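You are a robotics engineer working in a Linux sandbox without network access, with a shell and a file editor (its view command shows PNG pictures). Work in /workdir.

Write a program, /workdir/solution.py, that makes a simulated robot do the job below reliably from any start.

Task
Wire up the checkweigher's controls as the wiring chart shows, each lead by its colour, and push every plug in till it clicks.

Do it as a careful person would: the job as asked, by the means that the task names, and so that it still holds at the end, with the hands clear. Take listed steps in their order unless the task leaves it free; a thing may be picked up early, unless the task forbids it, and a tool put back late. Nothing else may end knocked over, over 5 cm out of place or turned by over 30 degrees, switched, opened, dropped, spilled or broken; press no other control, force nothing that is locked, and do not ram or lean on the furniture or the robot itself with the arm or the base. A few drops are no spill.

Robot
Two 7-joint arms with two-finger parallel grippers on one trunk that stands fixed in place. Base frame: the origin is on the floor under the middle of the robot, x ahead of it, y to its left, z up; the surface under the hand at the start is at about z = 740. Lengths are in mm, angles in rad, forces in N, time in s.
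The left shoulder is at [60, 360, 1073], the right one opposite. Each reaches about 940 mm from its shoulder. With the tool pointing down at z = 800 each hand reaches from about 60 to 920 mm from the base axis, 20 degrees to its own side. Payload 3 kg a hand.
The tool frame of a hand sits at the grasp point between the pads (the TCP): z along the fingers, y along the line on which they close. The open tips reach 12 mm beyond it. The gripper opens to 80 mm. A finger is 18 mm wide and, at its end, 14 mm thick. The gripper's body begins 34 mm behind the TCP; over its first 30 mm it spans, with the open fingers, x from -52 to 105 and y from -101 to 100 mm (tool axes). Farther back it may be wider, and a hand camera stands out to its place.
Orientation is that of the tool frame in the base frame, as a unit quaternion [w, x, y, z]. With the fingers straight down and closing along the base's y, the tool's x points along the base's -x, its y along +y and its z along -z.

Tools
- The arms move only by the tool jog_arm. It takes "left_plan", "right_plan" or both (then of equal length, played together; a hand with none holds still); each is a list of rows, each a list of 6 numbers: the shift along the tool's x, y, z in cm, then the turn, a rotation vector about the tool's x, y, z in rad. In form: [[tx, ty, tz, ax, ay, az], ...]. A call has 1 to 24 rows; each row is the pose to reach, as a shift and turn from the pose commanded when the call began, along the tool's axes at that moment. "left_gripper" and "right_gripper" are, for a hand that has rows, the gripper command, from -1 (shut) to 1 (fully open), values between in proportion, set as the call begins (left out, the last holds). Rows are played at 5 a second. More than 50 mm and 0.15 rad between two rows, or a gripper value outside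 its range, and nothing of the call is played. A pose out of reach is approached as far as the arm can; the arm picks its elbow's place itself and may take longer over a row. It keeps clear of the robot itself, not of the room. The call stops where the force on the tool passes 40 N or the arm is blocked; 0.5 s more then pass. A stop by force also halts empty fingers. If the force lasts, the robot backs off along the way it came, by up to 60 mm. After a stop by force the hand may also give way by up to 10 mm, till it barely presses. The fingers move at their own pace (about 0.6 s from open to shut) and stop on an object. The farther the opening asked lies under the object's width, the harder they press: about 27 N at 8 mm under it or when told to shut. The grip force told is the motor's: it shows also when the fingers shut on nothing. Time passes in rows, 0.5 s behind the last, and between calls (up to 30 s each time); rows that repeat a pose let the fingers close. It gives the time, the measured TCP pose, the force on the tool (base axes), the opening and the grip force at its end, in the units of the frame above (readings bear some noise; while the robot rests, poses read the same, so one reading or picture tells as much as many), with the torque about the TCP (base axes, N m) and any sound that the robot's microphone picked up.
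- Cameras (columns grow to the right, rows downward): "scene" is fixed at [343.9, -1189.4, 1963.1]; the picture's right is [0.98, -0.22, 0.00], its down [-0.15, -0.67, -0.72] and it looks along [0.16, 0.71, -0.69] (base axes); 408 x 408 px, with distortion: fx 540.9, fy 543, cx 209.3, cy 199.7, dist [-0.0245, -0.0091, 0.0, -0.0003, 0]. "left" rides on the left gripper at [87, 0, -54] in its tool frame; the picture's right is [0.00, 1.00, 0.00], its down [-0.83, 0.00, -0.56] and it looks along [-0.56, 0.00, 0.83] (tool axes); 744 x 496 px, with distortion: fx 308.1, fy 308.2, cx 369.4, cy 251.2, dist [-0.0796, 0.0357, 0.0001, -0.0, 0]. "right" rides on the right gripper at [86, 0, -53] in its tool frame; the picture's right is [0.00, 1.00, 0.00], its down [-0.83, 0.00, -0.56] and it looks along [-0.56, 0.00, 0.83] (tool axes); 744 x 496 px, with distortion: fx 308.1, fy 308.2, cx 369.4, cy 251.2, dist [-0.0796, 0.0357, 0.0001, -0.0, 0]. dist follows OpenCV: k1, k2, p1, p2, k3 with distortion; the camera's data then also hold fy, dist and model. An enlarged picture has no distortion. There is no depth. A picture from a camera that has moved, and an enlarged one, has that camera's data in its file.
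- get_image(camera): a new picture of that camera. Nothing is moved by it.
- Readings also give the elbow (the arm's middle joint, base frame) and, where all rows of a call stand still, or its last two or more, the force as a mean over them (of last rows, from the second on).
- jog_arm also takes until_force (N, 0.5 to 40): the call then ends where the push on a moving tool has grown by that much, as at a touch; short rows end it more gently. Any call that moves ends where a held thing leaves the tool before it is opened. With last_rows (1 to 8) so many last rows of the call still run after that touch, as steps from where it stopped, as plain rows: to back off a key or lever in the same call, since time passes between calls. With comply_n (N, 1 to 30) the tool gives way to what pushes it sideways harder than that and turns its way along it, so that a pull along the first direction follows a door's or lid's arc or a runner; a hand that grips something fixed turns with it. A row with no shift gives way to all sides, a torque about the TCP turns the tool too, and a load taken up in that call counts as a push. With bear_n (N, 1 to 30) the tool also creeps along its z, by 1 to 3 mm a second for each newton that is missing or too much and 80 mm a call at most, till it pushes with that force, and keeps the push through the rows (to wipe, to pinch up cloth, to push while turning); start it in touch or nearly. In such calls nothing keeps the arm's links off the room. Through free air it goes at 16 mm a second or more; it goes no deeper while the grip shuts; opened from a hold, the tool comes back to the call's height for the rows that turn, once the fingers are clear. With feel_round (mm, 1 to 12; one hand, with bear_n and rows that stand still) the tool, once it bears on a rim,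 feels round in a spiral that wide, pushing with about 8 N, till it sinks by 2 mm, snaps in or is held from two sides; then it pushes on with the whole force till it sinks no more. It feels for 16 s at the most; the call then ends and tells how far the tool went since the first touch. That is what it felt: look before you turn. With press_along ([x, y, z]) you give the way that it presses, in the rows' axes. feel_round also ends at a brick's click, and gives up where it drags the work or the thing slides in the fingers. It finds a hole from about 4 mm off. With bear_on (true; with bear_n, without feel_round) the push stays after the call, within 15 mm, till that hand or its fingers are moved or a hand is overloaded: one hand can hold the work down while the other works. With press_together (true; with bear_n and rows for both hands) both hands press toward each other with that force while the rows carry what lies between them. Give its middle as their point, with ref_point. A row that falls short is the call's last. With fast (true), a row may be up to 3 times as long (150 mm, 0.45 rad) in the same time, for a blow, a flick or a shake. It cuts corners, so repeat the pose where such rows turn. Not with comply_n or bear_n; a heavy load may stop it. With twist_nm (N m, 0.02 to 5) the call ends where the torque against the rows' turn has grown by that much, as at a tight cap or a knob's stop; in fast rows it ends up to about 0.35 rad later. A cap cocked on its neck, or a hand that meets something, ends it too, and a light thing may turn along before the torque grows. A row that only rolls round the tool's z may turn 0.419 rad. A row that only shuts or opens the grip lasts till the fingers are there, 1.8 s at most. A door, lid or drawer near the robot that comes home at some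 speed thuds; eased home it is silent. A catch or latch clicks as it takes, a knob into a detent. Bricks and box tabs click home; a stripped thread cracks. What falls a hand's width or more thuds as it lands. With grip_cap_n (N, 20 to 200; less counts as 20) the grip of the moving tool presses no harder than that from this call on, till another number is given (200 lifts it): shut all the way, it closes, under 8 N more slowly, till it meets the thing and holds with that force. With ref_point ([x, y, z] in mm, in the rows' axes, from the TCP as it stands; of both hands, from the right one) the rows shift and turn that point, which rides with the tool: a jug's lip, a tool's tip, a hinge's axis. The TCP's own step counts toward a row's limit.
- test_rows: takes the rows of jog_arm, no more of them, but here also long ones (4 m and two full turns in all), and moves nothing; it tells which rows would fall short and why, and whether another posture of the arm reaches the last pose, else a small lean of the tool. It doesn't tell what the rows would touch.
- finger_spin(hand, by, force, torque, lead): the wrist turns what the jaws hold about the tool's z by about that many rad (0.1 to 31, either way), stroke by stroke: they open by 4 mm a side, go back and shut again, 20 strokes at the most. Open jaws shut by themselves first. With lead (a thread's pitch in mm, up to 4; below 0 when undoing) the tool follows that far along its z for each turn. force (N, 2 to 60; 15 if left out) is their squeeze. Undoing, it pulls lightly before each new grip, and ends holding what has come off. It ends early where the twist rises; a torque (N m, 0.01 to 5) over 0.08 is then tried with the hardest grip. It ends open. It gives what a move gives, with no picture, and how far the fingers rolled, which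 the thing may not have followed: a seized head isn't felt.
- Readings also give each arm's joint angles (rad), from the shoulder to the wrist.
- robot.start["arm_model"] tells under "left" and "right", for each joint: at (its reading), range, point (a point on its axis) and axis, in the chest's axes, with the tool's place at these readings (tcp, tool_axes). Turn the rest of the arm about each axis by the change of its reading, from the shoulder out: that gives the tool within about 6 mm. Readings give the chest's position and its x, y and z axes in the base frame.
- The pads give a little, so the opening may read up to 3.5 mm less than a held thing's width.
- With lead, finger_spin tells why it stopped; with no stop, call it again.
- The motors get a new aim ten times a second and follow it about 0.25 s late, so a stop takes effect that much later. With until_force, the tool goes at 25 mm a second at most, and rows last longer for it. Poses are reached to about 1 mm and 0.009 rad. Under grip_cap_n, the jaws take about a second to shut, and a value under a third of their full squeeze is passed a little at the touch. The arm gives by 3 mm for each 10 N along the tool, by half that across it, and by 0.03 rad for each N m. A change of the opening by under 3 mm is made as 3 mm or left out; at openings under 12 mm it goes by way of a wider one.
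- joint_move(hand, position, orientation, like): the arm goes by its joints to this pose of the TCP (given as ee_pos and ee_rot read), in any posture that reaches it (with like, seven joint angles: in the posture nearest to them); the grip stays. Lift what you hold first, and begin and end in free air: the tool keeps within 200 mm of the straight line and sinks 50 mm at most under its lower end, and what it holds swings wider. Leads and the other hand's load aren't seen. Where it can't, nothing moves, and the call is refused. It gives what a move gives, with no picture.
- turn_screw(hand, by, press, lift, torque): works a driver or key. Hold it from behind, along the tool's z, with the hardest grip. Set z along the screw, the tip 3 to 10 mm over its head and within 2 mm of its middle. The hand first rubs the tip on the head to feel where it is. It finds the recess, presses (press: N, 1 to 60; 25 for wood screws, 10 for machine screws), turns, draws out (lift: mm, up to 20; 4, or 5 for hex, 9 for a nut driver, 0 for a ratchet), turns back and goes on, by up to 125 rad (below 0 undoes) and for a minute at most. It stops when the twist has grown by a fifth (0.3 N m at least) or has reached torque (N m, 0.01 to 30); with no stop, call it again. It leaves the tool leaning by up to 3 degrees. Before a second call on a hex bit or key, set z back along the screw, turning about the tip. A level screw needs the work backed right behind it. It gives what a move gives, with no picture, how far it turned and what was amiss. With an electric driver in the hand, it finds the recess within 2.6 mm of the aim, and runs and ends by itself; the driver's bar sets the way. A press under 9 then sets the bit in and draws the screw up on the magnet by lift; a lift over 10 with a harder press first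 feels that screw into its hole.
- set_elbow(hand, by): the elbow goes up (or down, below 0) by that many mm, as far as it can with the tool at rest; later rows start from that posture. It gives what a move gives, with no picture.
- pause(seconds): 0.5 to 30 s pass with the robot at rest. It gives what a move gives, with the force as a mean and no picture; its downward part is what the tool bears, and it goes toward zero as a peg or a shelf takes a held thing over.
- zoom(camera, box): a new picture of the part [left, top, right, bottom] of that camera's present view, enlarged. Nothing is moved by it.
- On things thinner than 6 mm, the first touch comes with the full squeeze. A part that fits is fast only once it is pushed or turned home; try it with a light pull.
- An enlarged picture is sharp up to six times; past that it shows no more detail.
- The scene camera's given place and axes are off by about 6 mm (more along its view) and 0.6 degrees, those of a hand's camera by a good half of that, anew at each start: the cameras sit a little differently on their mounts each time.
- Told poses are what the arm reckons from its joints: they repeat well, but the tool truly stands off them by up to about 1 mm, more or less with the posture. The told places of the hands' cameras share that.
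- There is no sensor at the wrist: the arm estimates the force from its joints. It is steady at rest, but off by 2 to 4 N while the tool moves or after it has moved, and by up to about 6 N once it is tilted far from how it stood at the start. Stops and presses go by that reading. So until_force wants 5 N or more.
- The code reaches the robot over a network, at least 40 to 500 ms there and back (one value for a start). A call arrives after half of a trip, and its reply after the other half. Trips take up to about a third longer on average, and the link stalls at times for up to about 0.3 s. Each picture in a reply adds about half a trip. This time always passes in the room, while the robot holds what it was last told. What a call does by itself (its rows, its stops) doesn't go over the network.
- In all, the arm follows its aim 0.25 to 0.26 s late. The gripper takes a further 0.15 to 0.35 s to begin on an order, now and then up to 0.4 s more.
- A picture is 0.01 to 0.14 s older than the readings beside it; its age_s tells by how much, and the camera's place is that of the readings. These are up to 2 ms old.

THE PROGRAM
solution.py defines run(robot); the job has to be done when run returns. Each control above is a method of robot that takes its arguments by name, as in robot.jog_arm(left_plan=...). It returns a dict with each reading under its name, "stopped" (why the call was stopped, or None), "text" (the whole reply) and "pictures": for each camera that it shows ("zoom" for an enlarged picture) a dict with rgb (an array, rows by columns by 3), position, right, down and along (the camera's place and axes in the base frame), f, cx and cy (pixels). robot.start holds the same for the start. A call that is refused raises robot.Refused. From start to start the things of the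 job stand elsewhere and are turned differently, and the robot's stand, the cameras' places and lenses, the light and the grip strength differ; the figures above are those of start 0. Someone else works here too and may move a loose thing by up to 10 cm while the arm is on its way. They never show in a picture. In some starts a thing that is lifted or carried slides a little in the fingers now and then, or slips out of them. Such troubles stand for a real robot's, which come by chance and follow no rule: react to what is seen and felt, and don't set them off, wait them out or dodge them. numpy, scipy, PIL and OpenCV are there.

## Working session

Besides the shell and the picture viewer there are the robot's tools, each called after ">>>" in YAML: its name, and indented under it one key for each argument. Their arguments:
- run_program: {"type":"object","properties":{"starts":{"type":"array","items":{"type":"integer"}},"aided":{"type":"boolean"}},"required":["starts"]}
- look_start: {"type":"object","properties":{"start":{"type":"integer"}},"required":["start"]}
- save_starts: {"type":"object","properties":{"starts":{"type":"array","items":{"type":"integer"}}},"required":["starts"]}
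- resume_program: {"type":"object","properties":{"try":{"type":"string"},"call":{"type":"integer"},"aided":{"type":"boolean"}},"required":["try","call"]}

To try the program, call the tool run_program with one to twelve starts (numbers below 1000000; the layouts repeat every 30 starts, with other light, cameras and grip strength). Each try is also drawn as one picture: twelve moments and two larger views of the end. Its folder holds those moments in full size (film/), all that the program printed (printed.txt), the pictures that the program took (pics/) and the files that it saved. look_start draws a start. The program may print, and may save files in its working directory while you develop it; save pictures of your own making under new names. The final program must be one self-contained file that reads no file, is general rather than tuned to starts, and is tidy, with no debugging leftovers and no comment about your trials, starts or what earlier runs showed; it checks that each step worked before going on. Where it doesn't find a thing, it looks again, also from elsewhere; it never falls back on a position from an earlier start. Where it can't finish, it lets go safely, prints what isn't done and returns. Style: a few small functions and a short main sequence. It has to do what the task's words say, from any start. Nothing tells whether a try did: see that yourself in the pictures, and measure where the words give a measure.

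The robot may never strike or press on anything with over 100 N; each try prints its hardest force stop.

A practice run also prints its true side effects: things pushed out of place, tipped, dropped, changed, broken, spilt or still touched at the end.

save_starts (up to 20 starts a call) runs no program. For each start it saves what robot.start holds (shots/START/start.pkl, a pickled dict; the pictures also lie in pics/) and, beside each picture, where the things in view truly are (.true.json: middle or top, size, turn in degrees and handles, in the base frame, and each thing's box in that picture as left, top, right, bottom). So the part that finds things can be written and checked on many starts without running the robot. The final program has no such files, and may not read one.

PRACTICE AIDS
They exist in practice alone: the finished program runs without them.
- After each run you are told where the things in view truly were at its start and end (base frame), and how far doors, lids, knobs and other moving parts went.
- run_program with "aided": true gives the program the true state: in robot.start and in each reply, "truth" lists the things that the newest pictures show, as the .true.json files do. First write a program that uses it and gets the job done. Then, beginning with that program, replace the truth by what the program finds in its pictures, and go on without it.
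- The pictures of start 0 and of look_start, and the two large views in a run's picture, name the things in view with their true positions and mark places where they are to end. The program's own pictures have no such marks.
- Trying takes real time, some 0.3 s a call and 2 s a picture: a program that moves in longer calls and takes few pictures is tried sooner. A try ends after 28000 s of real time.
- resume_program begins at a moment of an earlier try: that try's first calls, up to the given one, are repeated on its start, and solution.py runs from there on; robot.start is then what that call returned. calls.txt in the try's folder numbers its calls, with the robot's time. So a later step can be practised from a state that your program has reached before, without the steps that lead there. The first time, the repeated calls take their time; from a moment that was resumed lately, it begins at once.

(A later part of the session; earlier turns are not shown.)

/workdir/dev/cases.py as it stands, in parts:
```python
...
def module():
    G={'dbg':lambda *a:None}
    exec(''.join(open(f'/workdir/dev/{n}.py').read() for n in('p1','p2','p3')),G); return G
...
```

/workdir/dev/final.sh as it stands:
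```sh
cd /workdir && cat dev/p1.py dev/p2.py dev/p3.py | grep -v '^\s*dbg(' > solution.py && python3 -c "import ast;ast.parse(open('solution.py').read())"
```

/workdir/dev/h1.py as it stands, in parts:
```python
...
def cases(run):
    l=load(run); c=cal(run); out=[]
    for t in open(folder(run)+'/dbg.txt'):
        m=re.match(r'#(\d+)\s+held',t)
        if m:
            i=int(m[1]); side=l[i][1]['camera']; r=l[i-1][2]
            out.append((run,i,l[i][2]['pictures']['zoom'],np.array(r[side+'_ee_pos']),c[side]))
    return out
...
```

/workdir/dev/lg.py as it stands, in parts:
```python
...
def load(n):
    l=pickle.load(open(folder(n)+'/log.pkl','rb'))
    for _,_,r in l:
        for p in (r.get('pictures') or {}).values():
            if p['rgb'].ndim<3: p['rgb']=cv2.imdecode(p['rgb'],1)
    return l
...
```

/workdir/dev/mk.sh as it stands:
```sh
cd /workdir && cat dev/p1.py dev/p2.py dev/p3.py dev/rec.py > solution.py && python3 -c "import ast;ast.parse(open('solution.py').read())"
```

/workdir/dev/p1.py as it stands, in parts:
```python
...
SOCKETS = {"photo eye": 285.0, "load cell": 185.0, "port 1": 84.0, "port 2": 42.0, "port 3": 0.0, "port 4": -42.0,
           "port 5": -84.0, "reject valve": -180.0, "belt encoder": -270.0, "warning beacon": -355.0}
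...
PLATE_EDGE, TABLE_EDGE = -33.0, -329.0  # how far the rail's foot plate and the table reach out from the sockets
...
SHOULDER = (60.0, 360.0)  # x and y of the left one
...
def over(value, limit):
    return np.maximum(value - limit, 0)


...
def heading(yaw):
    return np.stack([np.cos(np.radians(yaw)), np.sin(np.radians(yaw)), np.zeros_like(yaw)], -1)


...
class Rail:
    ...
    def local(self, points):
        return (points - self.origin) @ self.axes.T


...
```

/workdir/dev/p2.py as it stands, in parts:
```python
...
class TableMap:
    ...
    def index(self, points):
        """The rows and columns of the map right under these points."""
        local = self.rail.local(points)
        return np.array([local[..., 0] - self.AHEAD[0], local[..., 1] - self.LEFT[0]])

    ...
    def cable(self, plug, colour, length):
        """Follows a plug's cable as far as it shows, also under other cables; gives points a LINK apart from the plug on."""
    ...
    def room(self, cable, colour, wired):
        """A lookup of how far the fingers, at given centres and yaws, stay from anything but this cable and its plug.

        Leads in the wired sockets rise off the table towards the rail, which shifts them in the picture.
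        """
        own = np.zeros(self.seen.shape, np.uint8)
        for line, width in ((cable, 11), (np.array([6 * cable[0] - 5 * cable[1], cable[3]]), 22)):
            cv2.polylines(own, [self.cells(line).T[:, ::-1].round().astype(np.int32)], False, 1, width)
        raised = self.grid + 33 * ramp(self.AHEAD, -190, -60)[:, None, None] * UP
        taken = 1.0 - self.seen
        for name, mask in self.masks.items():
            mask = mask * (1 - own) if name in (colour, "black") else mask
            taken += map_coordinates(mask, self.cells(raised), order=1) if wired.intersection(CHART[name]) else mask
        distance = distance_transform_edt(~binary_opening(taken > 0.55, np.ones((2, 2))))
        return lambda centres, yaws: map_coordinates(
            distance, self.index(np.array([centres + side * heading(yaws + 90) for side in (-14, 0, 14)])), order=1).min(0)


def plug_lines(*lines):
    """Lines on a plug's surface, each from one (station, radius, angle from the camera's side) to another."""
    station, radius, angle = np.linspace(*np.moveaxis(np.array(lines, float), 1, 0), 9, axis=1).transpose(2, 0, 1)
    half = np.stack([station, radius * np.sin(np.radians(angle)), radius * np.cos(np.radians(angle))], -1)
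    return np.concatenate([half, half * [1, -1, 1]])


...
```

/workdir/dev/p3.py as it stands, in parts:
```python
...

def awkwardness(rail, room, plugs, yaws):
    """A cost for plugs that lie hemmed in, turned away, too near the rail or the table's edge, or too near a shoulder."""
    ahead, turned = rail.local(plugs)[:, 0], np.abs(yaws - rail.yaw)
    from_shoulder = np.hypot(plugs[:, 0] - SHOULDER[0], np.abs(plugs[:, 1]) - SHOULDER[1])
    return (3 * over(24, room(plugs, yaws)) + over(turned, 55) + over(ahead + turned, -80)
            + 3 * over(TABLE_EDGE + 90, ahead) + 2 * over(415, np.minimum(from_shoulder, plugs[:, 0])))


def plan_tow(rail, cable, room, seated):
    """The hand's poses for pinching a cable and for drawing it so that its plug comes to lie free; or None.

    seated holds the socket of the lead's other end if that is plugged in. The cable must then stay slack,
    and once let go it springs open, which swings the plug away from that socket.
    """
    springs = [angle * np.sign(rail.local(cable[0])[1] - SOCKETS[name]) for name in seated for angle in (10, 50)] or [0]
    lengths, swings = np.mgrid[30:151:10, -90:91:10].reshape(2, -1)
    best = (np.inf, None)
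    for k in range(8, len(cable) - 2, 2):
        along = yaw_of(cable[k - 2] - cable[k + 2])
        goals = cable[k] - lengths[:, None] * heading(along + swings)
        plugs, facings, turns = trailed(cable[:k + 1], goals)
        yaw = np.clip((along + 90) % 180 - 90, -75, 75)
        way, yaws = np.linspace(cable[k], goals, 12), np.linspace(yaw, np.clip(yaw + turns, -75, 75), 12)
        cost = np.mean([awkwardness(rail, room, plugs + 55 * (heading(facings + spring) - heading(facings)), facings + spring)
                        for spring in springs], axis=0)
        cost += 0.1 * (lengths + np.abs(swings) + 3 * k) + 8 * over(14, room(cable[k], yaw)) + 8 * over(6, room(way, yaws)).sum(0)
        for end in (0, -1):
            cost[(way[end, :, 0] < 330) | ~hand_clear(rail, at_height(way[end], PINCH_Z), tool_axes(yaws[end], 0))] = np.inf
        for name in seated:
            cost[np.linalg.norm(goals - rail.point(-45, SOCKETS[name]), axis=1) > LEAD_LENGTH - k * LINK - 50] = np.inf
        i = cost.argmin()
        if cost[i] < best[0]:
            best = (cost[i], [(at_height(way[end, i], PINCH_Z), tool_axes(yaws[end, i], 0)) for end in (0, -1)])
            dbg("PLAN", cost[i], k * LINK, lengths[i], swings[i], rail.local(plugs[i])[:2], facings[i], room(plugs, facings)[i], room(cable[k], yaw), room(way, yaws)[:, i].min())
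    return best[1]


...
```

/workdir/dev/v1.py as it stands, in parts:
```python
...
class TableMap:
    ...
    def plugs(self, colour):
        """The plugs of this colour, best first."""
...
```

View /workdir/v/a.png

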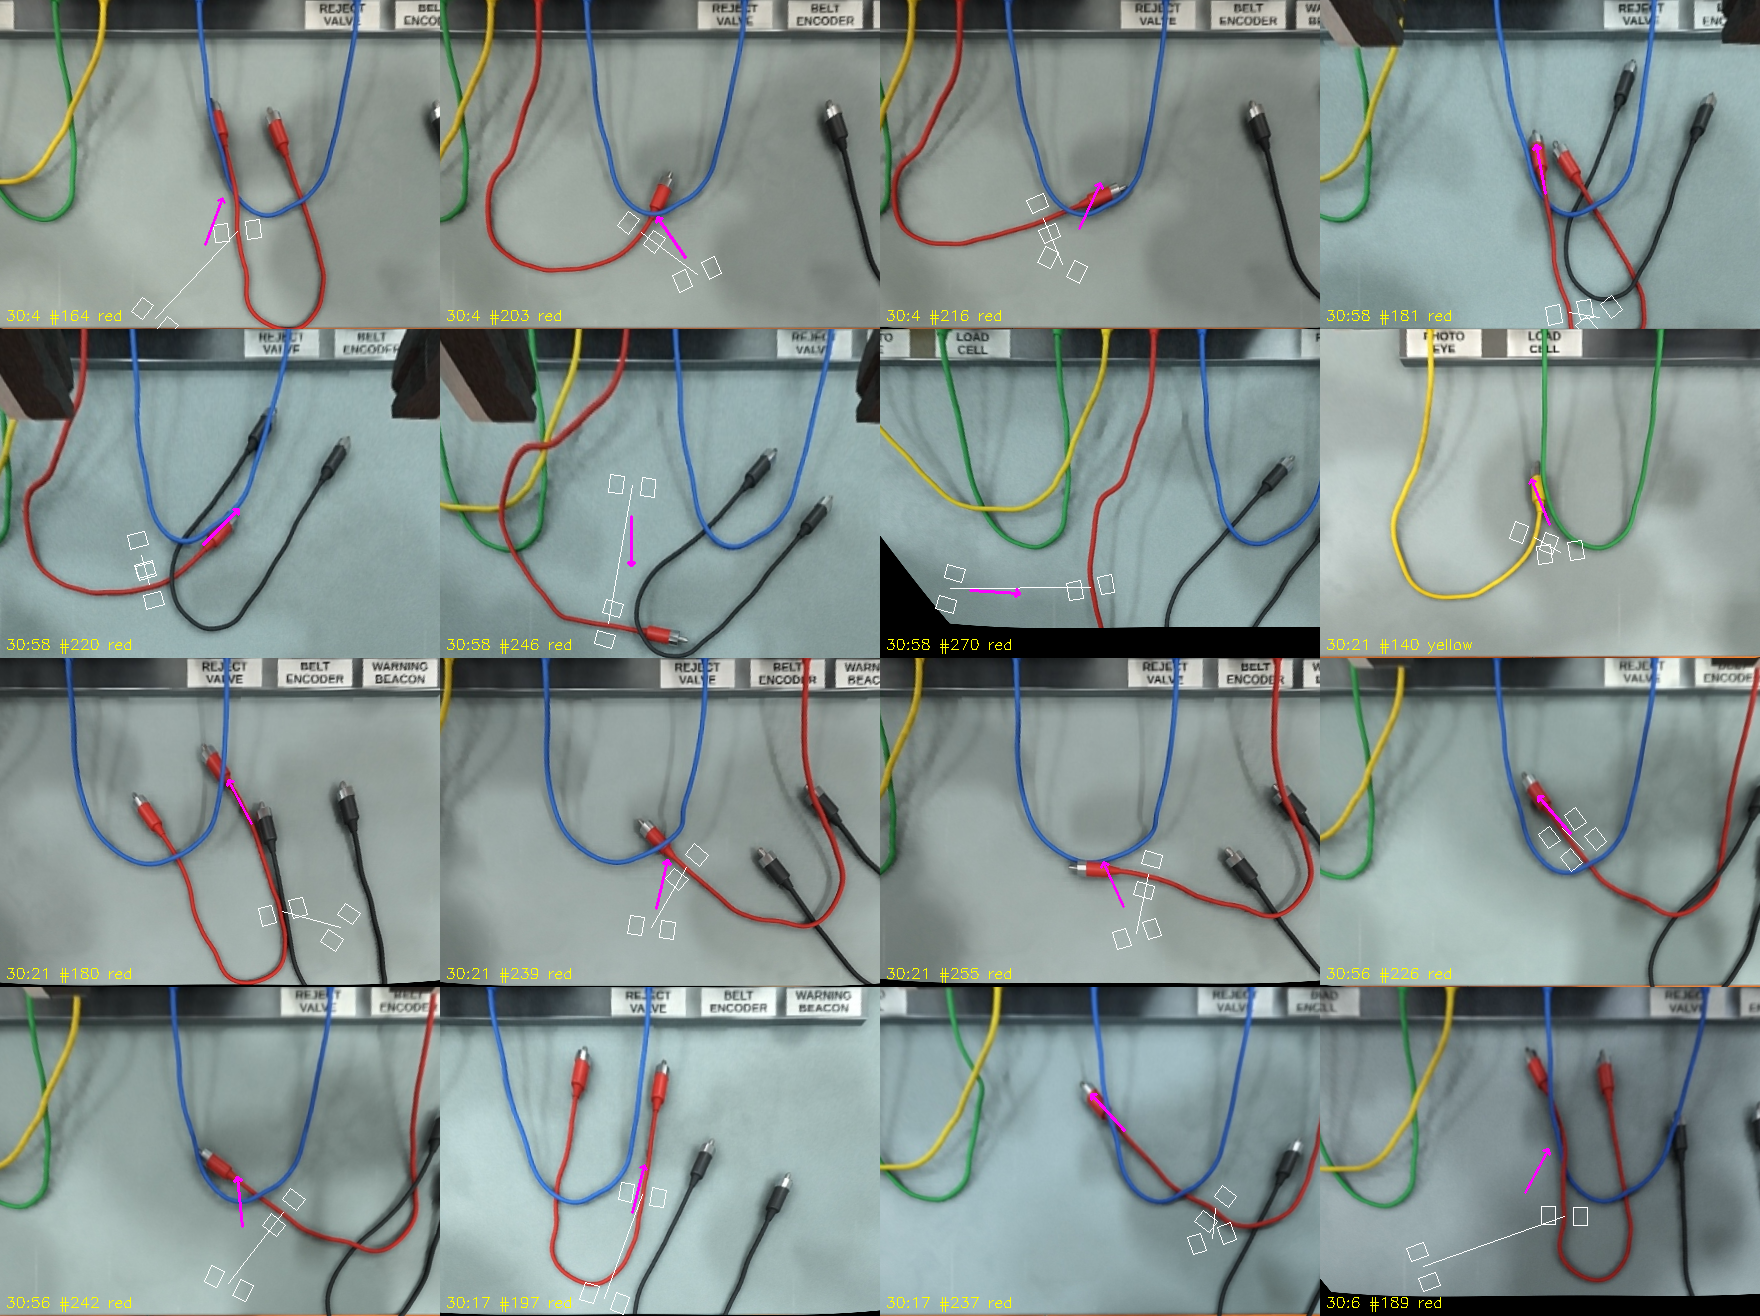

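```bash
cd /workdir && python3 - <<'E'
p3=open('dev/p3.py').read()
def rep(a,b):
    global p3
    assert p3.count(a)==1,(a,p3.count(a))
    p3=p3.replace(a,b)
a=p3.index('def awkwardness'); b=p3.index('def plan_tow')
p3=p3[:a]+'''def sprung(rail, plugs, yaws, rate):
    """Where plugs end up when their cable springs open, by rate degrees (to the left) for each mm from the rail."""
    swing = np.sign(rate) * over(-abs(rate) * rail.local(plugs)[:, 0], np.sign(rate) * (yaws - rail.yaw))
    return plugs + 55 * (heading(yaws + swing) - heading(yaws)), yaws + swing


def awkwardness(rail, room, plugs, yaws):
    """A cost for plugs that lie hemmed in, turned away, too near the rail or the table's edge, or too near a shoulder."""
    def short(value, wanted, needed):
        return over(wanted, value) + 5 * over(needed, value)

    ahead, turned = rail.local(plugs)[:, 0], np.abs(yaws - rail.yaw)
    from_shoulder = np.hypot(plugs[:, 0] - SHOULDER[0], np.abs(plugs[:, 1]) - SHOULDER[1])
    return (2 * short(room(plugs, yaws), 26, 12) + 0.4 * short(-turned, -45, -100) + short(-ahead - 0.8 * turned, 85, 60)
            + 0.6 * short(ahead - TABLE_EDGE, 90, 45) + 0.6 * short(np.minimum(from_shoulder, plugs[:, 0]), 415, 380))


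'''+p3[b:]
rep('''    springs = [angle * np.sign(rail.local(cable[0])[1] - SOCKETS[name]) for name in seated for angle in (10, 50)] or [0]
''','''    away = sum(np.sign(rail.local(cable[0])[1] - SOCKETS[name]) for name in seated)
''')
rep('''        cost = np.mean([awkwardness(rail, room, plugs + 55 * (heading(facings + spring) - heading(facings)), facings + spring)
                        for spring in springs], axis=0)
''','''        cost = np.mean([awkwardness(rail, room, *sprung(rail, plugs, facings, away * rate)) for rate in (0.25, 0.35)], axis=0)
''')
rep('''rail.local(plugs[i])[:2], facings[i], room(plugs, facings)[i], room(''','''rail.local(sprung(rail, plugs, facings, away * 0.3)[0][i])[:2], sprung(rail, plugs, facings, away * 0.3)[1][i], room(*sprung(rail, plugs, facings, away * 0.3))[i], room(''')
open('dev/p3.py','w').write(p3)
E
python3 - <<'E'
import sys,pickle,numpy as np
sys.path.insert(0,'/workdir/dev'); import cases
G=cases.module(); rail=G['Rail'](0,0,0); E=[]
for r in pickle.load(open('/workdir/dev/tows.pkl','rb')):
    if not r['seated'] or r['key']=='30:58' and r['n']==246: continue
    away=np.sign(r['before'][1]-G['SOCKETS'][r['seated'][0]])
    p,y=G['sprung'](rail,np.array([[*r['pred'][:2],0.]]),np.array([r['pred'][2]]),away*0.3)
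    E.append([*(np.array(r['after'][:2])-p[0,:2])*[1,away],(r['after'][2]-y[0])*away])
E=np.array(E); print(len(E),E.mean(0),E.std(0),np.abs(E).max(0))
E
python3 dev/t17.py 30:4 30:58@181,220,246,270 30:21 30:56@226,242 30:17@197,237 30:6@189
```

```text
26 [ 2.50453959 -1.61626132  2.49884615] [12.3779702  14.81948897 10.31799896] [37.26199081 39.98031901 21.16      ]
30:4 164 red 0 [23.6, 110.0, 120, -50, [-226.2, -50.8], -21.4, 30.0, 15.5, 15.5]
30:4 203 red 1 [28.4, 60.0, 80, -40, [-231.2, -49.7], -70.8, 29.4, 30.7, 30.7]
30:4 216 red 1 [23.0, 60.0, 70, 10, [-232.8, -62.5], -68.1, 26.6, 14.6, 14.6]
30:58 181 red 0 [119.2, 40.0, 110, -60, [-237.7, -28.3], -44.1, 64.1, 4.4, 4.4]
30:58 220 red 1 [33.2, 90.0, 100, -20, [-238.9, -37.3], -78.8, 29.7, 19.1, 19.1]
30:58 246 red 1 [63.8, 50.0, 150, 0, [-278.9, 124.1], -99.5, 42.5, 22.1, 22.1]
30:58 270 red 1 [31.9, 40.0, 70, 70, [-231.2, 204.7], 79.4, 32.4, 37.2, 15.2]
30:21 140 yellow 1 [24.3, 50.0, 60, -60, [-193.8, 212.4], -57.1, 28.0, 18.1, 18.1]
30:21 180 red 0 [71.1, 160.0, 60, 60, [-148.7, -197.5], 28.3, 10.2, 16.1, 16.1]
30:21 239 red 1 [13.4, 40.0, 40, 0, [-220.2, -162.1], 62.6, 27.8, 27.3, 27.3]
30:21 255 red 1 [22.3, 50.0, 60, -10, [-224.5, -170.8], 73.1, 29.2, 18.6, 18.6]
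30:56 226 red 1 [16.0, 40.0, 40, 40, [-160.4, -104.8], 59.0, 30.0, 19.6, 7.9]
30:56 242 red 1 [43.5, 80.0, 70, -20, [-242.4, -119.2], 67.0, 17.3, 19.8, 6.1]
30:17 197 red 0 [77.8, 100.0, 120, -10, [-216.0, -165.2], -16.2, 13.4, 9.8, 9.8]
30:17 237 red 1 [40.7, 150.0, 120, 70, [-162.8, -105.0], 70.1, 30.5, 13.8, 5.9]
30:6 189 red 0 [42.0, 150.0, 150, -70, [-188.1, -27.3], -28.2, 20.5, 19.4, 15.6]
```

View /workdir/v/a.png

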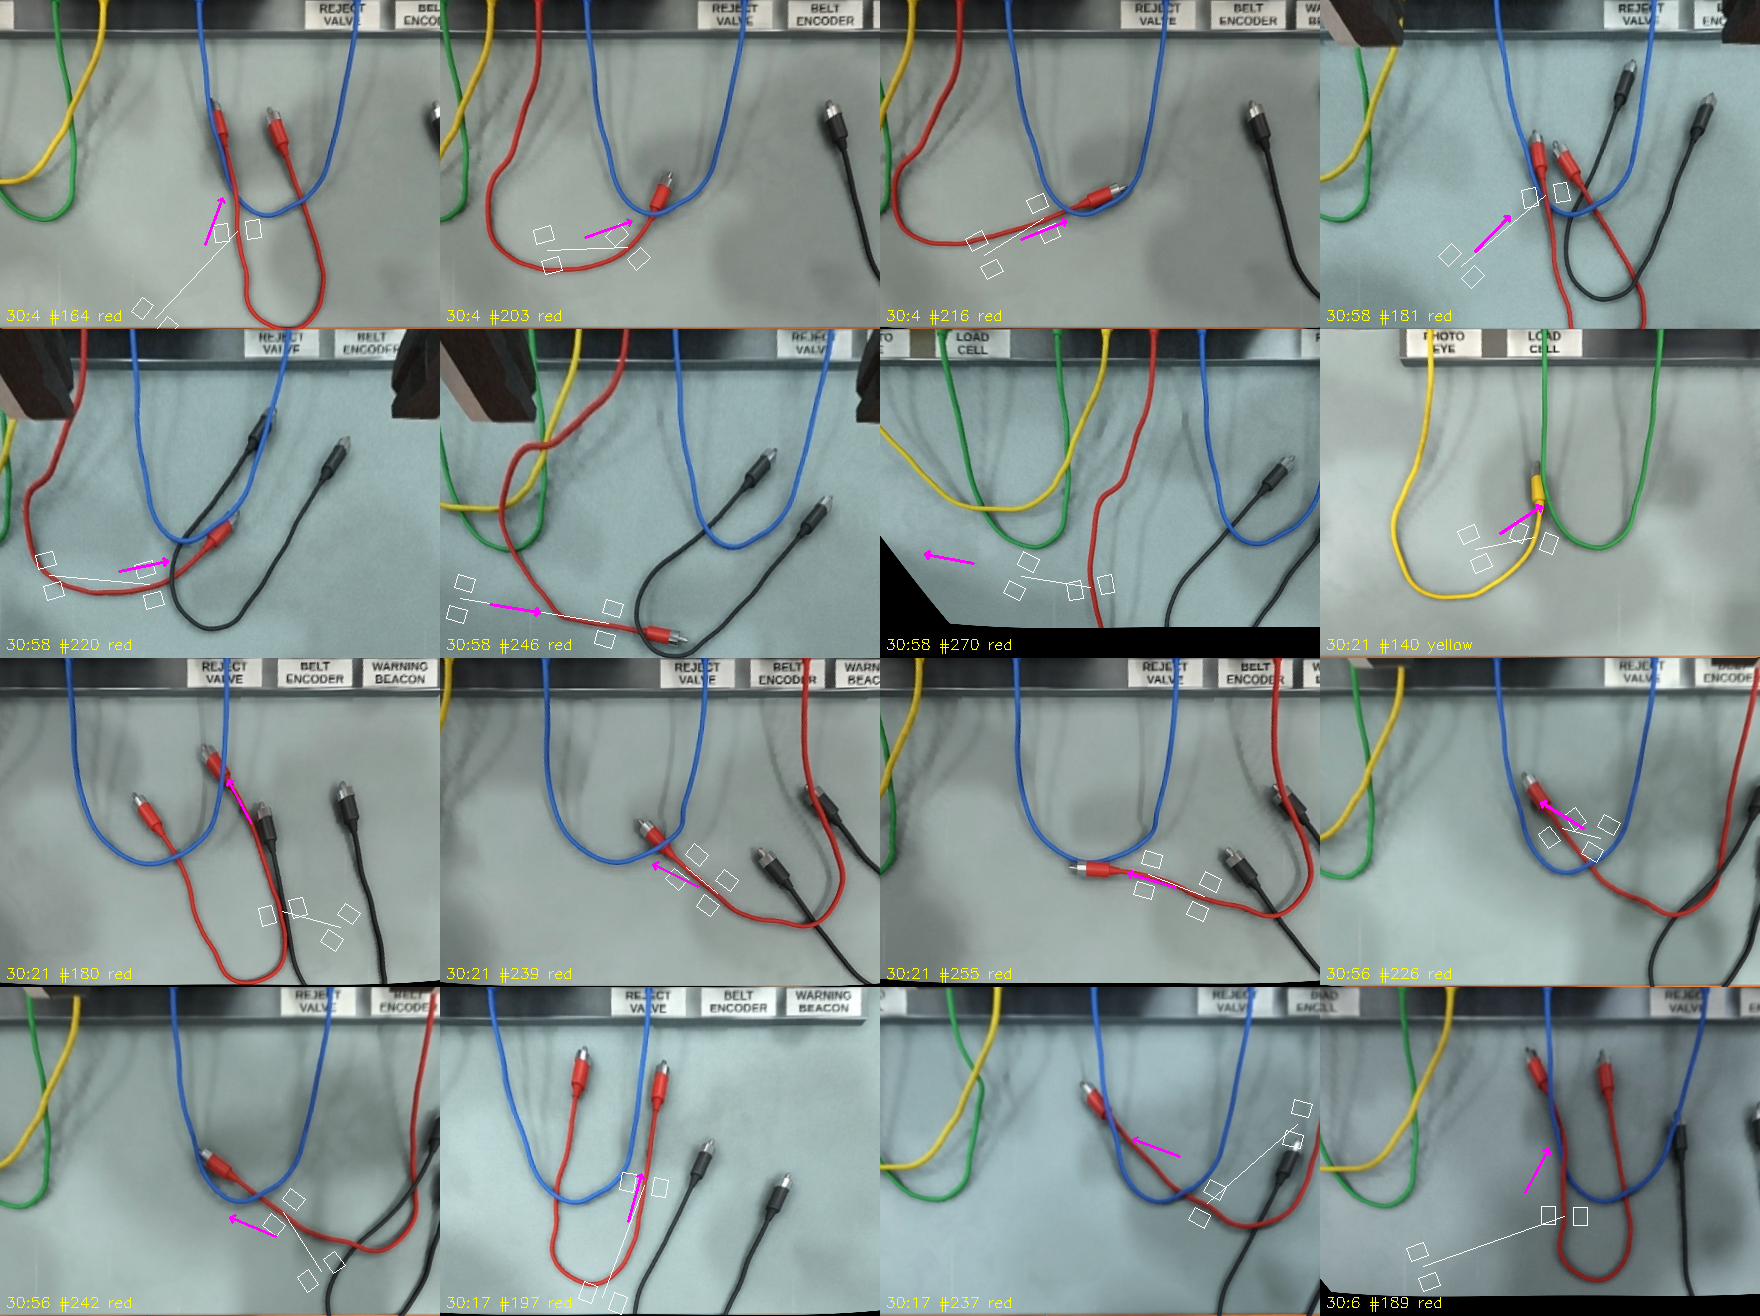

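```bash
cd /workdir && python3 - <<'E'
p3=open('dev/p3.py').read()
def rep(a,b):
    global p3
    assert p3.count(a)==1,(a,p3.count(a))
    p3=p3.replace(a,b)
rep('''np.linspace(cable[k], goals, 12), np.linspace(yaw, np.clip(yaw + turns, -75, 75), 12)''','''np.linspace(cable[k], goals, 20), np.linspace(yaw, np.clip(yaw + turns, -75, 75), 20)''')
rep('''        cost += 0.1 * (lengths + np.abs(swings) + 3 * k) + 8 * over(14, room(cable[k], yaw)) + 8 * over(6, room(way, yaws)).sum(0)
''','''        gaps = room(way, yaws)
        cost += 0.1 * (lengths + np.abs(swings) + 3 * k) + 5 * over(16, gaps[0]) + 5 * over(10, gaps.min(0))
        cost[(gaps[0] < 10) | (gaps.min(0) < 3)] = np.inf
''')
rep('''room(cable[k], yaw), room(way, yaws)[:, i].min())''','''gaps[0, i], gaps[:, i].min())''')
rep('''    swing = np.sign(rate) * over(-abs(rate) * rail.local(plugs)[:, 0], np.sign(rate) * (yaws - rail.yaw))
''','''    swing = np.sign(rate) * np.clip(-abs(rate) * rail.local(plugs)[:, 0] - np.sign(rate) * (yaws - rail.yaw), 0, 70)
''')
open('dev/p3.py','w').write(p3)
p2=open('dev/p2.py').read()
a=p2.index("        return lambda centres, yaws"); b=p2.index("def plug_lines")
p2=p2[:a]+'''
        def lookup(centres, yaws):
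            spots = np.array([centres + side * heading(yaws + 90) for side in (-14, 0, 14)])
            return map_coordinates(distance, self.index(spots), order=1, mode="nearest").min(0)
        return lookup


'''+p2[b:]
open('dev/p2.py','w').write(p2)
E
python3 dev/t17.py 30:58@181,220,246,270 30:17@197,237 30:6@189 30:21@180 30:56@242; sh dev/mk.sh
```

```text
30:58 181 red 0 [67.7, 160.0, 150, -90, [-241.8, -74.1], -19.8, 15.7, 13.6, 13.6]
30:58 220 red 1 [33.2, 90.0, 100, -20, [-238.9, -37.3], -78.8, 29.7, 19.1, 19.1]
30:58 246 red 1 [63.8, 50.0, 150, 0, [-278.9, 124.1], -99.5, 42.5, 22.1, 22.1]
30:58 270 red 1 [20.0, 40.0, 30, 90, [-227.0, 61.9], -59.0, 29.1, 37.2, 23.7]
30:17 197 red 0 [84.8, 110.0, 110, -10, [-206.6, -168.7], -15.1, 9.3, 14.8, 10.6]
30:17 237 red 1 [41.8, 160.0, 130, 90, [-159.5, -100.5], 70.3, 28.2, 25.6, 15.9]
30:6 189 red 0 [42.0, 150.0, 150, -70, [-188.1, -27.3], -28.2, 20.5, 19.4, 15.6]
30:21 180 red 0 [71.1, 160.0, 60, 60, [-148.7, -197.5], 28.3, 10.2, 16.1, 16.1]
30:56 242 red 1 [45.6, 80.0, 70, -30, [-245.9, -112.1], 67.2, 17.5, 19.8, 10.8]
```

>>> run_program:
  starts: [58,28,51,34,36,47,14,15,16,2,86,59]
  aided: true

```text
start 58: the program ran to its end; ended at 773 s after 431 calls; force stops 0; side effects: none; picture: runs/031_start58/film.png
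truly, at the start (base frame, mm): green lead middle [524.0, 150.0, 744.0]; green plug middle [644.0, 186.0, 747.0], turned -94.0 degrees; green plug middle [652.0, 108.0, 747.0], turned -92.0 degrees; yellow lead middle [496.0, 221.0, 744.0]; yellow plug middle [583.0, 320.0, 747.0], turned -60.0 degrees; yellow plug middle [625.0, 246.0, 747.0], turned -61.0 degrees; red lead middle [467.0, -107.0, 743.0]; red plug middle [549.0, -6.0, 748.0], turned -55.0 degrees; red plug middle [596.0, -75.0, 747.0], turned -62.0 degrees; blue lead middle [546.0, -1.0, 743.0]; blue plug middle [671.0, 39.0, 747.0], turned -91.0 degrees; blue plug middle [670.0, -45.0, 747.0], turned -91.0 degrees; black lead middle [543.0, -129.0, 744.0]; black plug middle [675.0, -134.0, 747.0], turned -109.0 degrees; black plug middle [643.0, -211.0, 747.0], turned -111.0 degrees
truly, at the end (base frame, mm): green lead middle [623.0, 163.0, 758.0]; green plug middle [745.0, 215.0, 780.0], turned -90.0 degrees; green plug middle [745.0, 114.0, 780.0], turned -90.0 degrees; yellow lead middle [636.0, 188.0, 764.0]; yellow plug middle [745.0, 315.0, 780.0], turned -90.0 degrees; yellow plug middle [745.0, 72.0, 780.0], turned -90.0 degrees; red lead middle [643.0, -102.0, 763.0]; red plug middle [745.0, 30.0, 780.0], turned -89.0 degrees; red plug middle [745.0, -240.0, 780.0], turned -90.0 degrees; blue lead middle [625.0, -82.0, 757.0]; blue plug middle [745.0, -12.0, 780.0], turned -90.0 degrees; blue plug middle [745.0, -149.0, 780.0], turned -91.0 degrees; black lead middle [642.0, -192.0, 762.0]; black plug middle [745.0, -54.0, 779.0], turned -90.0 degrees; black plug middle [745.0, -325.0, 780.0], turned -90.0 degrees

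start 28: the program ran to its end; ended at 1052 s after 700 calls; force stops 0; side effects: weigher black lead a on the floor; weigher black lead b on the floor; picture: runs/031_start28/film.png
truly, at the start (base frame, mm): green lead middle [524.0, 150.0, 744.0]; green plug middle [644.0, 186.0, 747.0], turned -94.0 degrees; green plug middle [652.0, 108.0, 747.0], turned -92.0 degrees; yellow lead middle [496.0, 221.0, 744.0]; yellow plug middle [583.0, 320.0, 747.0], turned -60.0 degrees; yellow plug middle [625.0, 246.0, 747.0], turned -61.0 degrees; red lead middle [467.0, -107.0, 743.0]; red plug middle [549.0, -6.0, 748.0], turned -55.0 degrees; red plug middle [596.0, -75.0, 747.0], turned -62.0 degrees; blue lead middle [546.0, -1.0, 743.0]; blue plug middle [671.0, 39.0, 747.0], turned -91.0 degrees; blue plug middle [670.0, -45.0, 747.0], turned -91.0 degrees; black lead middle [543.0, -129.0, 744.0]; black plug middle [675.0, -134.0, 747.0], turned -109.0 degrees; black plug middle [643.0, -212.0, 747.0], turned -111.0 degrees
truly, at the end (base frame, mm): green lead middle [624.0, 153.0, 758.0]; green plug middle [745.0, 215.0, 780.0], turned -90.0 degrees; green plug middle [745.0, 114.0, 780.0], turned -90.0 degrees; yellow lead middle [635.0, 190.0, 763.0]; yellow plug middle [745.0, 315.0, 780.0], turned -90.0 degrees; yellow plug middle [745.0, 72.0, 780.0], turned -90.0 degrees; red lead middle [644.0, -97.0, 765.0]; red plug middle [745.0, -240.0, 780.0], turned -89.0 degrees; blue lead middle [624.0, -84.0, 758.0]; blue plug middle [745.0, -12.0, 780.0], turned -90.0 degrees; black lead middle [399.0, 151.0, 5.0]
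Not done: the black lead is not plugged into port 5.
Not done: the black lead is not plugged into warning beacon.

start 51: the program ran to its end; ended at 692 s after 375 calls; force stops 0; side effects: none; picture: runs/031_start51/film.png
truly, at the start (base frame, mm): green lead middle [379.0, 149.0, 743.0]; green plug middle [510.0, 153.0, 747.0], turned -107.0 degrees; green plug middle [486.0, 73.0, 747.0], turned -107.0 degrees; yellow lead middle [376.0, 307.0, 743.0]; yellow plug middle [498.0, 355.0, 747.0], turned -87.0 degrees; yellow plug middle [502.0, 272.0, 747.0], turned -87.0 degrees; red lead middle [418.0, -113.0, 743.0]; red plug middle [504.0, -23.0, 747.0], turned -55.0 degrees; red plug middle [553.0, -91.0, 747.0], turned -55.0 degrees; blue lead middle [454.0, 38.0, 744.0]; blue plug middle [569.0, 93.0, 747.0], turned -81.0 degrees; blue plug middle [581.0, 10.0, 747.0], turned -81.0 degrees; black lead middle [381.0, -213.0, 743.0]; black plug middle [492.0, -142.0, 747.0], turned -76.0 degrees; black plug middle [512.0, -223.0, 747.0], turned -76.0 degrees; wiring chart middle [871.0, 2.0, 873.0], turned -89.0 degrees
truly, at the end (base frame, mm): green lead middle [523.0, 216.0, 758.0]; green plug middle [645.0, 265.0, 780.0], turned -90.0 degrees; green plug middle [645.0, 164.0, 780.0], turned -90.0 degrees; yellow lead middle [535.0, 245.0, 764.0]; yellow plug middle [645.0, 365.0, 780.0], turned -90.0 degrees; yellow plug middle [645.0, 122.0, 780.0], turned -90.0 degrees; red lead middle [541.0, -51.0, 763.0]; red plug middle [645.0, 80.0, 780.0], turned -90.0 degrees; red plug middle [645.0, -190.0, 780.0], turned -90.0 degrees; blue lead middle [526.0, -28.0, 757.0]; blue plug middle [645.0, 38.0, 780.0], turned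 -90.0 degrees; blue plug middle [645.0, -100.0, 780.0], turned -90.0 degrees; black lead middle [541.0, -139.0, 763.0]; black plug middle [645.0, -4.0, 780.0], turned -90.0 degrees; black plug middle [645.0, -275.0, 780.0], turned -90.0 degrees

start 34: the program ran to its end; ended at 490 s after 303 calls; force stops 0; side effects: none; picture: runs/031_start34/film.png
truly, at the start (base frame, mm): green lead middle [415.0, 108.0, 743.0]; green plug middle [540.0, 150.0, 747.0], turned -90.0 degrees; green plug middle [540.0, 66.0, 747.0], turned -90.0 degrees; yellow lead middle [438.0, 239.0, 743.0]; yellow plug middle [555.0, 298.0, 747.0], turned -82.0 degrees; yellow plug middle [567.0, 215.0, 747.0], turned -82.0 degrees; red lead middle [396.0, -124.0, 744.0]; red plug middle [507.0, -54.0, 747.0], turned -75.0 degrees; red plug middle [528.0, -135.0, 747.0], turned -75.0 degrees; blue lead middle [451.0, -46.0, 743.0]; blue plug middle [574.0, 10.0, 747.0], turned -84.0 degrees; blue plug middle [574.0, -75.0, 747.0], turned -81.0 degrees; black lead middle [430.0, -380.0, 743.0]; black plug middle [535.0, -301.0, 747.0], turned -72.0 degrees; black plug middle [561.0, -380.0, 747.0], turned -72.0 degrees; wiring chart middle [884.0, 57.0, 873.0], turned -92.0 degrees
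truly, at the end (base frame, mm): green lead middle [523.0, 113.0, 759.0]; green plug middle [645.0, 165.0, 780.0], turned -90.0 degrees; green plug middle [645.0, 64.0, 779.0], turned -90.0 degrees; yellow lead middle [535.0, 143.0, 763.0]; yellow plug middle [645.0, 265.0, 780.0], turned -90.0 degrees; yellow plug middle [645.0, 22.0, 780.0], turned -90.0 degrees; red lead middle [540.0, -155.0, 764.0]; red plug middle [645.0, -20.0, 780.0], turned -90.0 degrees; red plug middle [645.0, -290.0, 780.0], turned -90.0 degrees; blue lead middle [524.0, -130.0, 759.0]; blue plug middle [645.0, -62.0, 780.0], turned -90.0 degrees; blue plug middle [645.0, -200.0, 780.0], turned -91.0 degrees; black lead middle [540.0, -240.0, 765.0]; black plug middle [645.0, -104.0, 780.0], turned -90.0 degrees; black plug middle [645.0, -375.0, 780.0], turned -90.0 degrees

start 36: the program ran to its end; ended at 593 s after 361 calls; force stops 0; side effects: none; picture: runs/031_start36/film.png
truly, at the start (base frame, mm): green lead middle [453.0, 185.0, 743.0]; green plug middle [575.0, 233.0, 747.0], turned -87.0 degrees; green plug middle [579.0, 149.0, 747.0], turned -87.0 degrees; yellow lead middle [426.0, 409.0, 743.0]; yellow plug middle [556.0, 391.0, 747.0], turned -117.0 degrees; yellow plug middle [518.0, 316.0, 747.0], turned -117.0 degrees; red lead middle [444.0, 4.0, 744.0]; red plug middle [564.0, 64.0, 747.0], turned -79.0 degrees; red plug middle [571.0, -18.0, 747.0], turned -83.0 degrees; blue lead middle [418.0, 38.0, 743.0]; blue plug middle [530.0, 106.0, 747.0], turned -78.0 degrees; blue plug middle [548.0, 25.0, 747.0], turned -79.0 degrees; black lead middle [393.0, -146.0, 743.0]; black plug middle [512.0, -92.0, 747.0], turned -84.0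 degrees; black plug middle [521.0, -175.0, 747.0], turned -84.0 degrees; wiring chart middle [884.0, 81.0, 873.0], turned -89.0 degrees
truly, at the end (base frame, mm): green lead middle [523.0, 212.0, 759.0]; green plug middle [645.0, 265.0, 780.0], turned -90.0 degrees; green plug middle [645.0, 164.0, 780.0], turned -90.0 degrees; yellow lead middle [535.0, 244.0, 764.0]; yellow plug middle [645.0, 365.0, 780.0], turned -90.0 degrees; yellow plug middle [645.0, 122.0, 780.0], turned -90.0 degrees; red lead middle [540.0, -56.0, 762.0]; red plug middle [645.0, 80.0, 780.0], turned -90.0 degrees; red plug middle [645.0, -190.0, 780.0], turned -90.0 degrees; blue lead middle [524.0, -32.0, 759.0]; blue plug middle [645.0, 38.0, 780.0], turned -90.0 degrees; blue plug middle [645.0, -100.0, 780.0], turned -90.0 degrees; black lead middle [540.0, -138.0, 764.0]; black plug middle [645.0, -275.0, 780.0], turned -90.0 degrees

start 47: the program ran to its end; ended at 721 s after 387 calls; force stops 1, the hardest at 40 N; side effects: none; picture: runs/031_start47/film.png
truly, at the start (base frame, mm): green lead middle [484.0, 146.0, 744.0]; green plug middle [614.0, 164.0, 747.0], turned -100.0 degrees; green plug middle [599.0, 83.0, 747.0], turned -101.0 degrees; yellow lead middle [539.0, 307.0, 743.0]; yellow plug middle [656.0, 367.0, 747.0], turned -81.0 degrees; yellow plug middle [668.0, 284.0, 747.0], turned -81.0 degrees; red lead middle [546.0, -49.0, 743.0]; red plug middle [676.0, -29.0, 747.0], turned -100.0 degrees; red plug middle [662.0, -111.0, 747.0], turned -100.0 degrees; blue lead middle [560.0, 83.0, 743.0]; blue plug middle [685.0, 124.0, 747.0], turned -90.0 degrees; blue plug middle [684.0, 40.0, 747.0], turned -90.0 degrees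; black lead middle [454.0, -141.0, 742.0]; black plug middle [585.0, -154.0, 747.0], turned -114.0 degrees; black plug middle [551.0, -230.0, 747.0], turned -114.0 degrees
truly, at the end (base frame, mm): green lead middle [623.0, 217.0, 758.0]; green plug middle [745.0, 265.0, 780.0], turned -90.0 degrees; green plug middle [745.0, 164.0, 780.0], turned -90.0 degrees; yellow lead middle [634.0, 244.0, 763.0]; yellow plug middle [744.0, 365.0, 780.0], turned -90.0 degrees; yellow plug middle [745.0, 122.0, 780.0], turned -90.0 degrees; red lead middle [643.0, -59.0, 762.0]; red plug middle [745.0, 80.0, 780.0], turned -90.0 degrees; red plug middle [745.0, -190.0, 780.0], turned -90.0 degrees; blue lead middle [625.0, -30.0, 758.0]; blue plug middle [745.0, 38.0, 780.0], turned -90.0 degrees; blue plug middle [745.0, -100.0, 780.0], turned -90.0 degrees; black lead middle [641.0, -139.0, 762.0]; black plug middle [745.0, -275.0, 780.0], turned -90.0 degrees

start 14: the program ran to its end; ended at 738 s after 359 calls; force stops 0; side effects: none; picture: runs/031_start14/film.png
truly, at the start (base frame, mm): green lead middle [482.0, 12.0, 743.0]; green plug middle [599.0, 72.0, 747.0], turned -81.0 degrees; green plug middle [612.0, -11.0, 747.0], turned -81.0 degrees; yellow lead middle [473.0, 177.0, 743.0]; yellow plug middle [596.0, 221.0, 747.0], turned -89.0 degrees; yellow plug middle [598.0, 137.0, 747.0], turned -89.0 degrees; red lead middle [415.0, -124.0, 744.0]; red plug middle [539.0, -84.0, 747.0], turned -88.0 degrees; red plug middle [539.0, -166.0, 747.0], turned -90.0 degrees; blue lead middle [507.0, -84.0, 743.0]; blue plug middle [635.0, -54.0, 747.0], turned -96.0 degrees; blue plug middle [626.0, -138.0, 747.0], turned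 -96.0 degrees; black lead middle [448.0, -302.0, 743.0]; black plug middle [555.0, -227.0, 747.0], turned -74.0 degrees; black plug middle [579.0, -308.0, 747.0], turned -74.0 degrees
truly, at the end (base frame, mm): green lead middle [573.0, 62.0, 758.0]; green plug middle [695.0, 115.0, 780.0], turned -90.0 degrees; green plug middle [695.0, 14.0, 780.0], turned -90.0 degrees; yellow lead middle [585.0, 94.0, 763.0]; yellow plug middle [695.0, 215.0, 780.0], turned -90.0 degrees; yellow plug middle [695.0, -28.0, 780.0], turned -90.0 degrees; red lead middle [590.0, -205.0, 764.0]; red plug middle [695.0, -70.0, 780.0], turned -90.0 degrees; red plug middle [695.0, -340.0, 780.0], turned -90.0 degrees; blue lead middle [575.0, -181.0, 758.0]; blue plug middle [695.0, -112.0, 780.0], turned -90.0 degrees; blue plug middle [695.0, -250.0, 780.0], turned -90.0 degrees; black lead middle [590.0, -288.0, 764.0]; black plug middle [695.0, -154.0, 780.0], turned -90.0 degrees; black plug middle [695.0, -425.0, 780.0], turned -90.0 degrees

start 15: the program ran to its end; ended at 524 s after 310 calls; force stops 0; side effects: none; picture: runs/031_start15/film.png
truly, at the start (base frame, mm): green lead middle [468.0, 94.0, 745.0]; green plug middle [572.0, 173.0, 747.0], turned -70.0 degrees; green plug middle [599.0, 94.0, 748.0], turned -76.0 degrees; yellow lead middle [402.0, 305.0, 742.0]; yellow plug middle [533.0, 296.0, 747.0], turned -113.0 degrees; yellow plug middle [501.0, 219.0, 747.0], turned -113.0 degrees; red lead middle [417.0, -24.0, 743.0]; red plug middle [555.0, 13.0, 748.0], turned -84.0 degrees; red plug middle [526.0, -70.0, 747.0], turned -91.0 degrees; blue lead middle [491.0, 52.0, 743.0]; blue plug middle [629.0, 44.0, 747.0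], turned -109.0 degrees; blue plug middle [583.0, -32.0, 747.0], turned -108.0 degrees; black lead middle [417.0, -198.0, 743.0]; black plug middle [536.0, -142.0, 747.0], turned -83.0 degrees; black plug middle [545.0, -225.0, 747.0], turned -83.0 degrees
truly, at the end (base frame, mm): green lead middle [573.0, 161.0, 758.0]; green plug middle [695.0, 215.0, 779.0], turned -90.0 degrees; green plug middle [695.0, 114.0, 780.0], turned -90.0 degrees; yellow lead middle [585.0, 195.0, 763.0]; yellow plug middle [695.0, 315.0, 780.0], turned -90.0 degrees; yellow plug middle [695.0, 72.0, 780.0], turned -90.0 degrees; red lead middle [590.0, -104.0, 762.0]; red plug middle [695.0, 30.0, 780.0], turned -90.0 degrees; red plug middle [695.0, -240.0, 780.0], turned -90.0 degrees; blue lead middle [574.0, -82.0, 759.0]; blue plug middle [695.0, -12.0, 780.0], turned -90.0 degrees; blue plug middle [695.0, -150.0, 780.0], turned -90.0 degrees; black lead middle [590.0, -188.0, 763.0]; black plug middle [695.0, -54.0, 779.0], turned -90.0 degrees; black plug middle [695.0, -325.0, 780.0], turned -90.0 degrees

start 16: the program ran to its end; ended at 592 s after 346 calls; force stops 0; side effects: none; picture: runs/031_start16/film.png
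truly, at the start (base frame, mm): green lead middle [505.0, 265.0, 743.0]; green plug middle [634.0, 288.0, 747.0], turned -99.0 degrees; green plug middle [622.0, 205.0, 747.0], turned -99.0 degrees; yellow lead middle [523.0, 373.0, 743.0]; yellow plug middle [649.0, 410.0, 747.0], turned -92.0 degrees; yellow plug middle [646.0, 326.0, 747.0], turned -92.0 degrees; red lead middle [495.0, 40.0, 743.0]; red plug middle [619.0, 82.0, 747.0], turned -90.0 degrees; red plug middle [620.0, -2.0, 747.0], turned -90.0 degrees; blue lead middle [548.0, 80.0, 744.0]; blue plug middle [670.0, 130.0, 747.0], turned -87.0 degrees; blue plug middle [674.0, 46.0, 747.0], turned -87.0 degrees; black lead middle [429.0, -109.0, 740.0]; black plug middle [558.0, -87.0, 747.0], turned -99.0 degrees; black plug middle [545.0, -169.0, 747.0], turned -99.0 degrees
truly, at the end (base frame, mm): green lead middle [623.0, 262.0, 759.0]; green plug middle [745.0, 315.0, 780.0], turned -90.0 degrees; green plug middle [745.0, 214.0, 780.0], turned -90.0 degrees; yellow lead middle [635.0, 294.0, 763.0]; yellow plug middle [745.0, 415.0, 780.0], turned -90.0 degrees; yellow plug middle [745.0, 172.0, 780.0], turned -90.0 degrees; red lead middle [640.0, -6.0, 762.0]; red plug middle [745.0, 130.0, 780.0], turned -90.0 degrees; red plug middle [745.0, -140.0, 780.0], turned -90.0 degrees; blue lead middle [624.0, 18.0, 756.0]; blue plug middle [744.0, 88.0, 779.0], turned -90.0 degrees; blue plug middle [744.0, -50.0, 779.0], turned -91.0 degrees; black lead middle [640.0, -89.0, 764.0]; black plug middle [745.0, 46.0, 780.0], turned -90.0 degrees; black plug middle [745.0, -225.0, 780.0], turned -90.0 degrees

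start 2: the program ran to its end; ended at 510 s after 302 calls; force stops 0; side effects: none; picture: runs/031_start2/film.png
truly, at the start (base frame, mm): green lead middle [488.0, -24.0, 744.0]; green plug middle [602.0, 41.0, 747.0], turned -81.0 degrees; green plug middle [619.0, -41.0, 747.0], turned -80.0 degrees; yellow lead middle [478.0, 216.0, 743.0]; yellow plug middle [600.0, 264.0, 747.0], turned -87.0 degrees; yellow plug middle [604.0, 180.0, 747.0], turned -87.0 degrees; red lead middle [479.0, -182.0, 743.0]; red plug middle [600.0, -131.0, 747.0], turned -86.0 degrees; red plug middle [606.0, -215.0, 747.0], turned -86.0 degrees; blue lead middle [512.0, -38.0, 743.0]; blue plug middle [637.0, 4.0, 747.0], turned -90.0 degrees; blue plug middle [637.0, -80.0, 747.0], turned -90.0 degrees; black lead middle [480.0, -377.0, 743.0]; black plug middle [554.0, -269.0, 747.0], turned -53.0 degrees; black plug middle [605.0, -336.0, 747.0], turned -53.0 degrees
truly, at the end (base frame, mm): green lead middle [573.0, 116.0, 758.0]; green plug middle [695.0, 165.0, 780.0], turned -90.0 degrees; green plug middle [695.0, 64.0, 780.0], turned -90.0 degrees; yellow lead middle [584.0, 145.0, 763.0]; yellow plug middle [695.0, 265.0, 780.0], turned -90.0 degrees; yellow plug middle [695.0, 22.0, 780.0], turned -90.0 degrees; red lead middle [591.0, -155.0, 760.0]; red plug middle [695.0, -20.0, 780.0], turned -90.0 degrees; red plug middle [695.0, -290.0, 780.0], turned -90.0 degrees; blue lead middle [575.0, -127.0, 757.0]; blue plug middle [695.0, -62.0, 780.0], turned -90.0 degrees; blue plug middle [695.0, -200.0, 780.0], turned -90.0 degrees; black lead middle [591.0, -239.0, 761.0]; black plug middle [695.0, -104.0, 780.0], turned -90.0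 degrees; black plug middle [695.0, -375.0, 780.0], turned -90.0 degrees

start 86: the program ran to its end; ended at 714 s after 432 calls; force stops 0; side effects: none; picture: runs/031_start86/film.png
truly, at the start (base frame, mm): green lead middle [431.0, 112.0, 743.0]; green plug middle [544.0, 178.0, 747.0], turned -79.0 degrees; green plug middle [561.0, 96.0, 747.0], turned -79.0 degrees; yellow lead middle [408.0, 270.0, 743.0]; yellow plug middle [529.0, 320.0, 747.0], turned -86.0 degrees; yellow plug middle [534.0, 236.0, 747.0], turned -86.0 degrees; red lead middle [406.0, -136.0, 744.0]; red plug middle [520.0, -71.0, 747.0], turned -78.0 degrees; red plug middle [536.0, -154.0, 747.0], turned -80.0 degrees; blue lead middle [460.0, 2.0, 743.0]; blue plug middle [582.0, 50.0, 747.0], turned -87.0 degrees; blue plug middle [586.0, -34.0, 747.0], turned -87.0 degrees; black lead middle [395.0, -231.0, 744.0]; black plug middle [518.0, -222.0, 747.0], turned -105.0 degrees; black plug middle [511.0, -303.0, 747.0], turned -105.0 degrees; wiring chart middle [869.0, 27.0, 873.0], turned -88.0 degrees
truly, at the end (base frame, mm): green lead middle [523.0, 162.0, 759.0]; green plug middle [645.0, 215.0, 780.0], turned -90.0 degrees; green plug middle [645.0, 114.0, 780.0], turned -90.0 degrees; yellow lead middle [535.0, 194.0, 764.0]; yellow plug middle [645.0, 315.0, 780.0], turned -90.0 degrees; yellow plug middle [645.0, 72.0, 780.0], turned -90.0 degrees; red lead middle [541.0, -105.0, 761.0]; red plug middle [645.0, 30.0, 780.0], turned -89.0 degrees; red plug middle [645.0, -240.0, 780.0], turned -91.0 degrees; blue lead middle [524.0, -79.0, 758.0]; blue plug middle [645.0, -12.0, 780.0], turned -90.0 degrees; blue plug middle [645.0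, -150.0, 780.0], turned -90.0 degrees; black lead middle [544.0, -189.0, 762.0]; black plug middle [645.0, -54.0, 780.0], turned -90.0 degrees; black plug middle [645.0, -325.0, 780.0], turned -90.0 degrees

start 59: the program ran to its end; ended at 591 s after 321 calls; force stops 0; side effects: none; picture: runs/031_start59/film.png
truly, at the start (base frame, mm): green lead middle [447.0, 153.0, 743.0]; green plug middle [577.0, 171.0, 747.0], turned -101.0 degrees; green plug middle [561.0, 88.0, 747.0], turned -101.0 degrees; yellow lead middle [493.0, 279.0, 743.0]; yellow plug middle [622.0, 301.0, 747.0], turned -99.0 degrees; yellow plug middle [609.0, 218.0, 747.0], turned -99.0 degrees; red lead middle [446.0, -108.0, 743.0]; red plug middle [571.0, -88.0, 747.0], turned -97.0 degrees; red plug middle [567.0, -163.0, 747.0], turned -99.0 degrees; blue lead middle [490.0, 1.0, 743.0]; blue plug middle [613.0, 48.0, 747.0], turned -89.0 degrees; blue plug middle [616.0, -36.0, 747.0], turned -87.0 degrees; black lead middle [506.0, -224.0, 743.0]; black plug middle [635.0, -198.0, 747.0], turned -97.0 degrees; black plug middle [624.0, -281.0, 747.0], turned -97.0 degrees
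truly, at the end (base frame, mm): green lead middle [573.0, 161.0, 759.0]; green plug middle [695.0, 215.0, 780.0], turned -90.0 degrees; green plug middle [695.0, 114.0, 780.0], turned -90.0 degrees; yellow lead middle [585.0, 194.0, 763.0]; yellow plug middle [695.0, 315.0, 780.0], turned -90.0 degrees; yellow plug middle [695.0, 72.0, 780.0], turned -90.0 degrees; red lead middle [591.0, -104.0, 762.0]; red plug middle [695.0, -240.0, 780.0], turned -91.0 degrees; blue lead middle [575.0, -74.0, 758.0]; blue plug middle [695.0, -12.0, 780.0], turned -90.0 degrees; blue plug middle [695.0, -150.0, 780.0], turned -90.0 degrees; black lead middle [591.0, -191.0, 761.0]; black plug middle [695.0, -325.0, 780.0], turned -90.0 degrees
```

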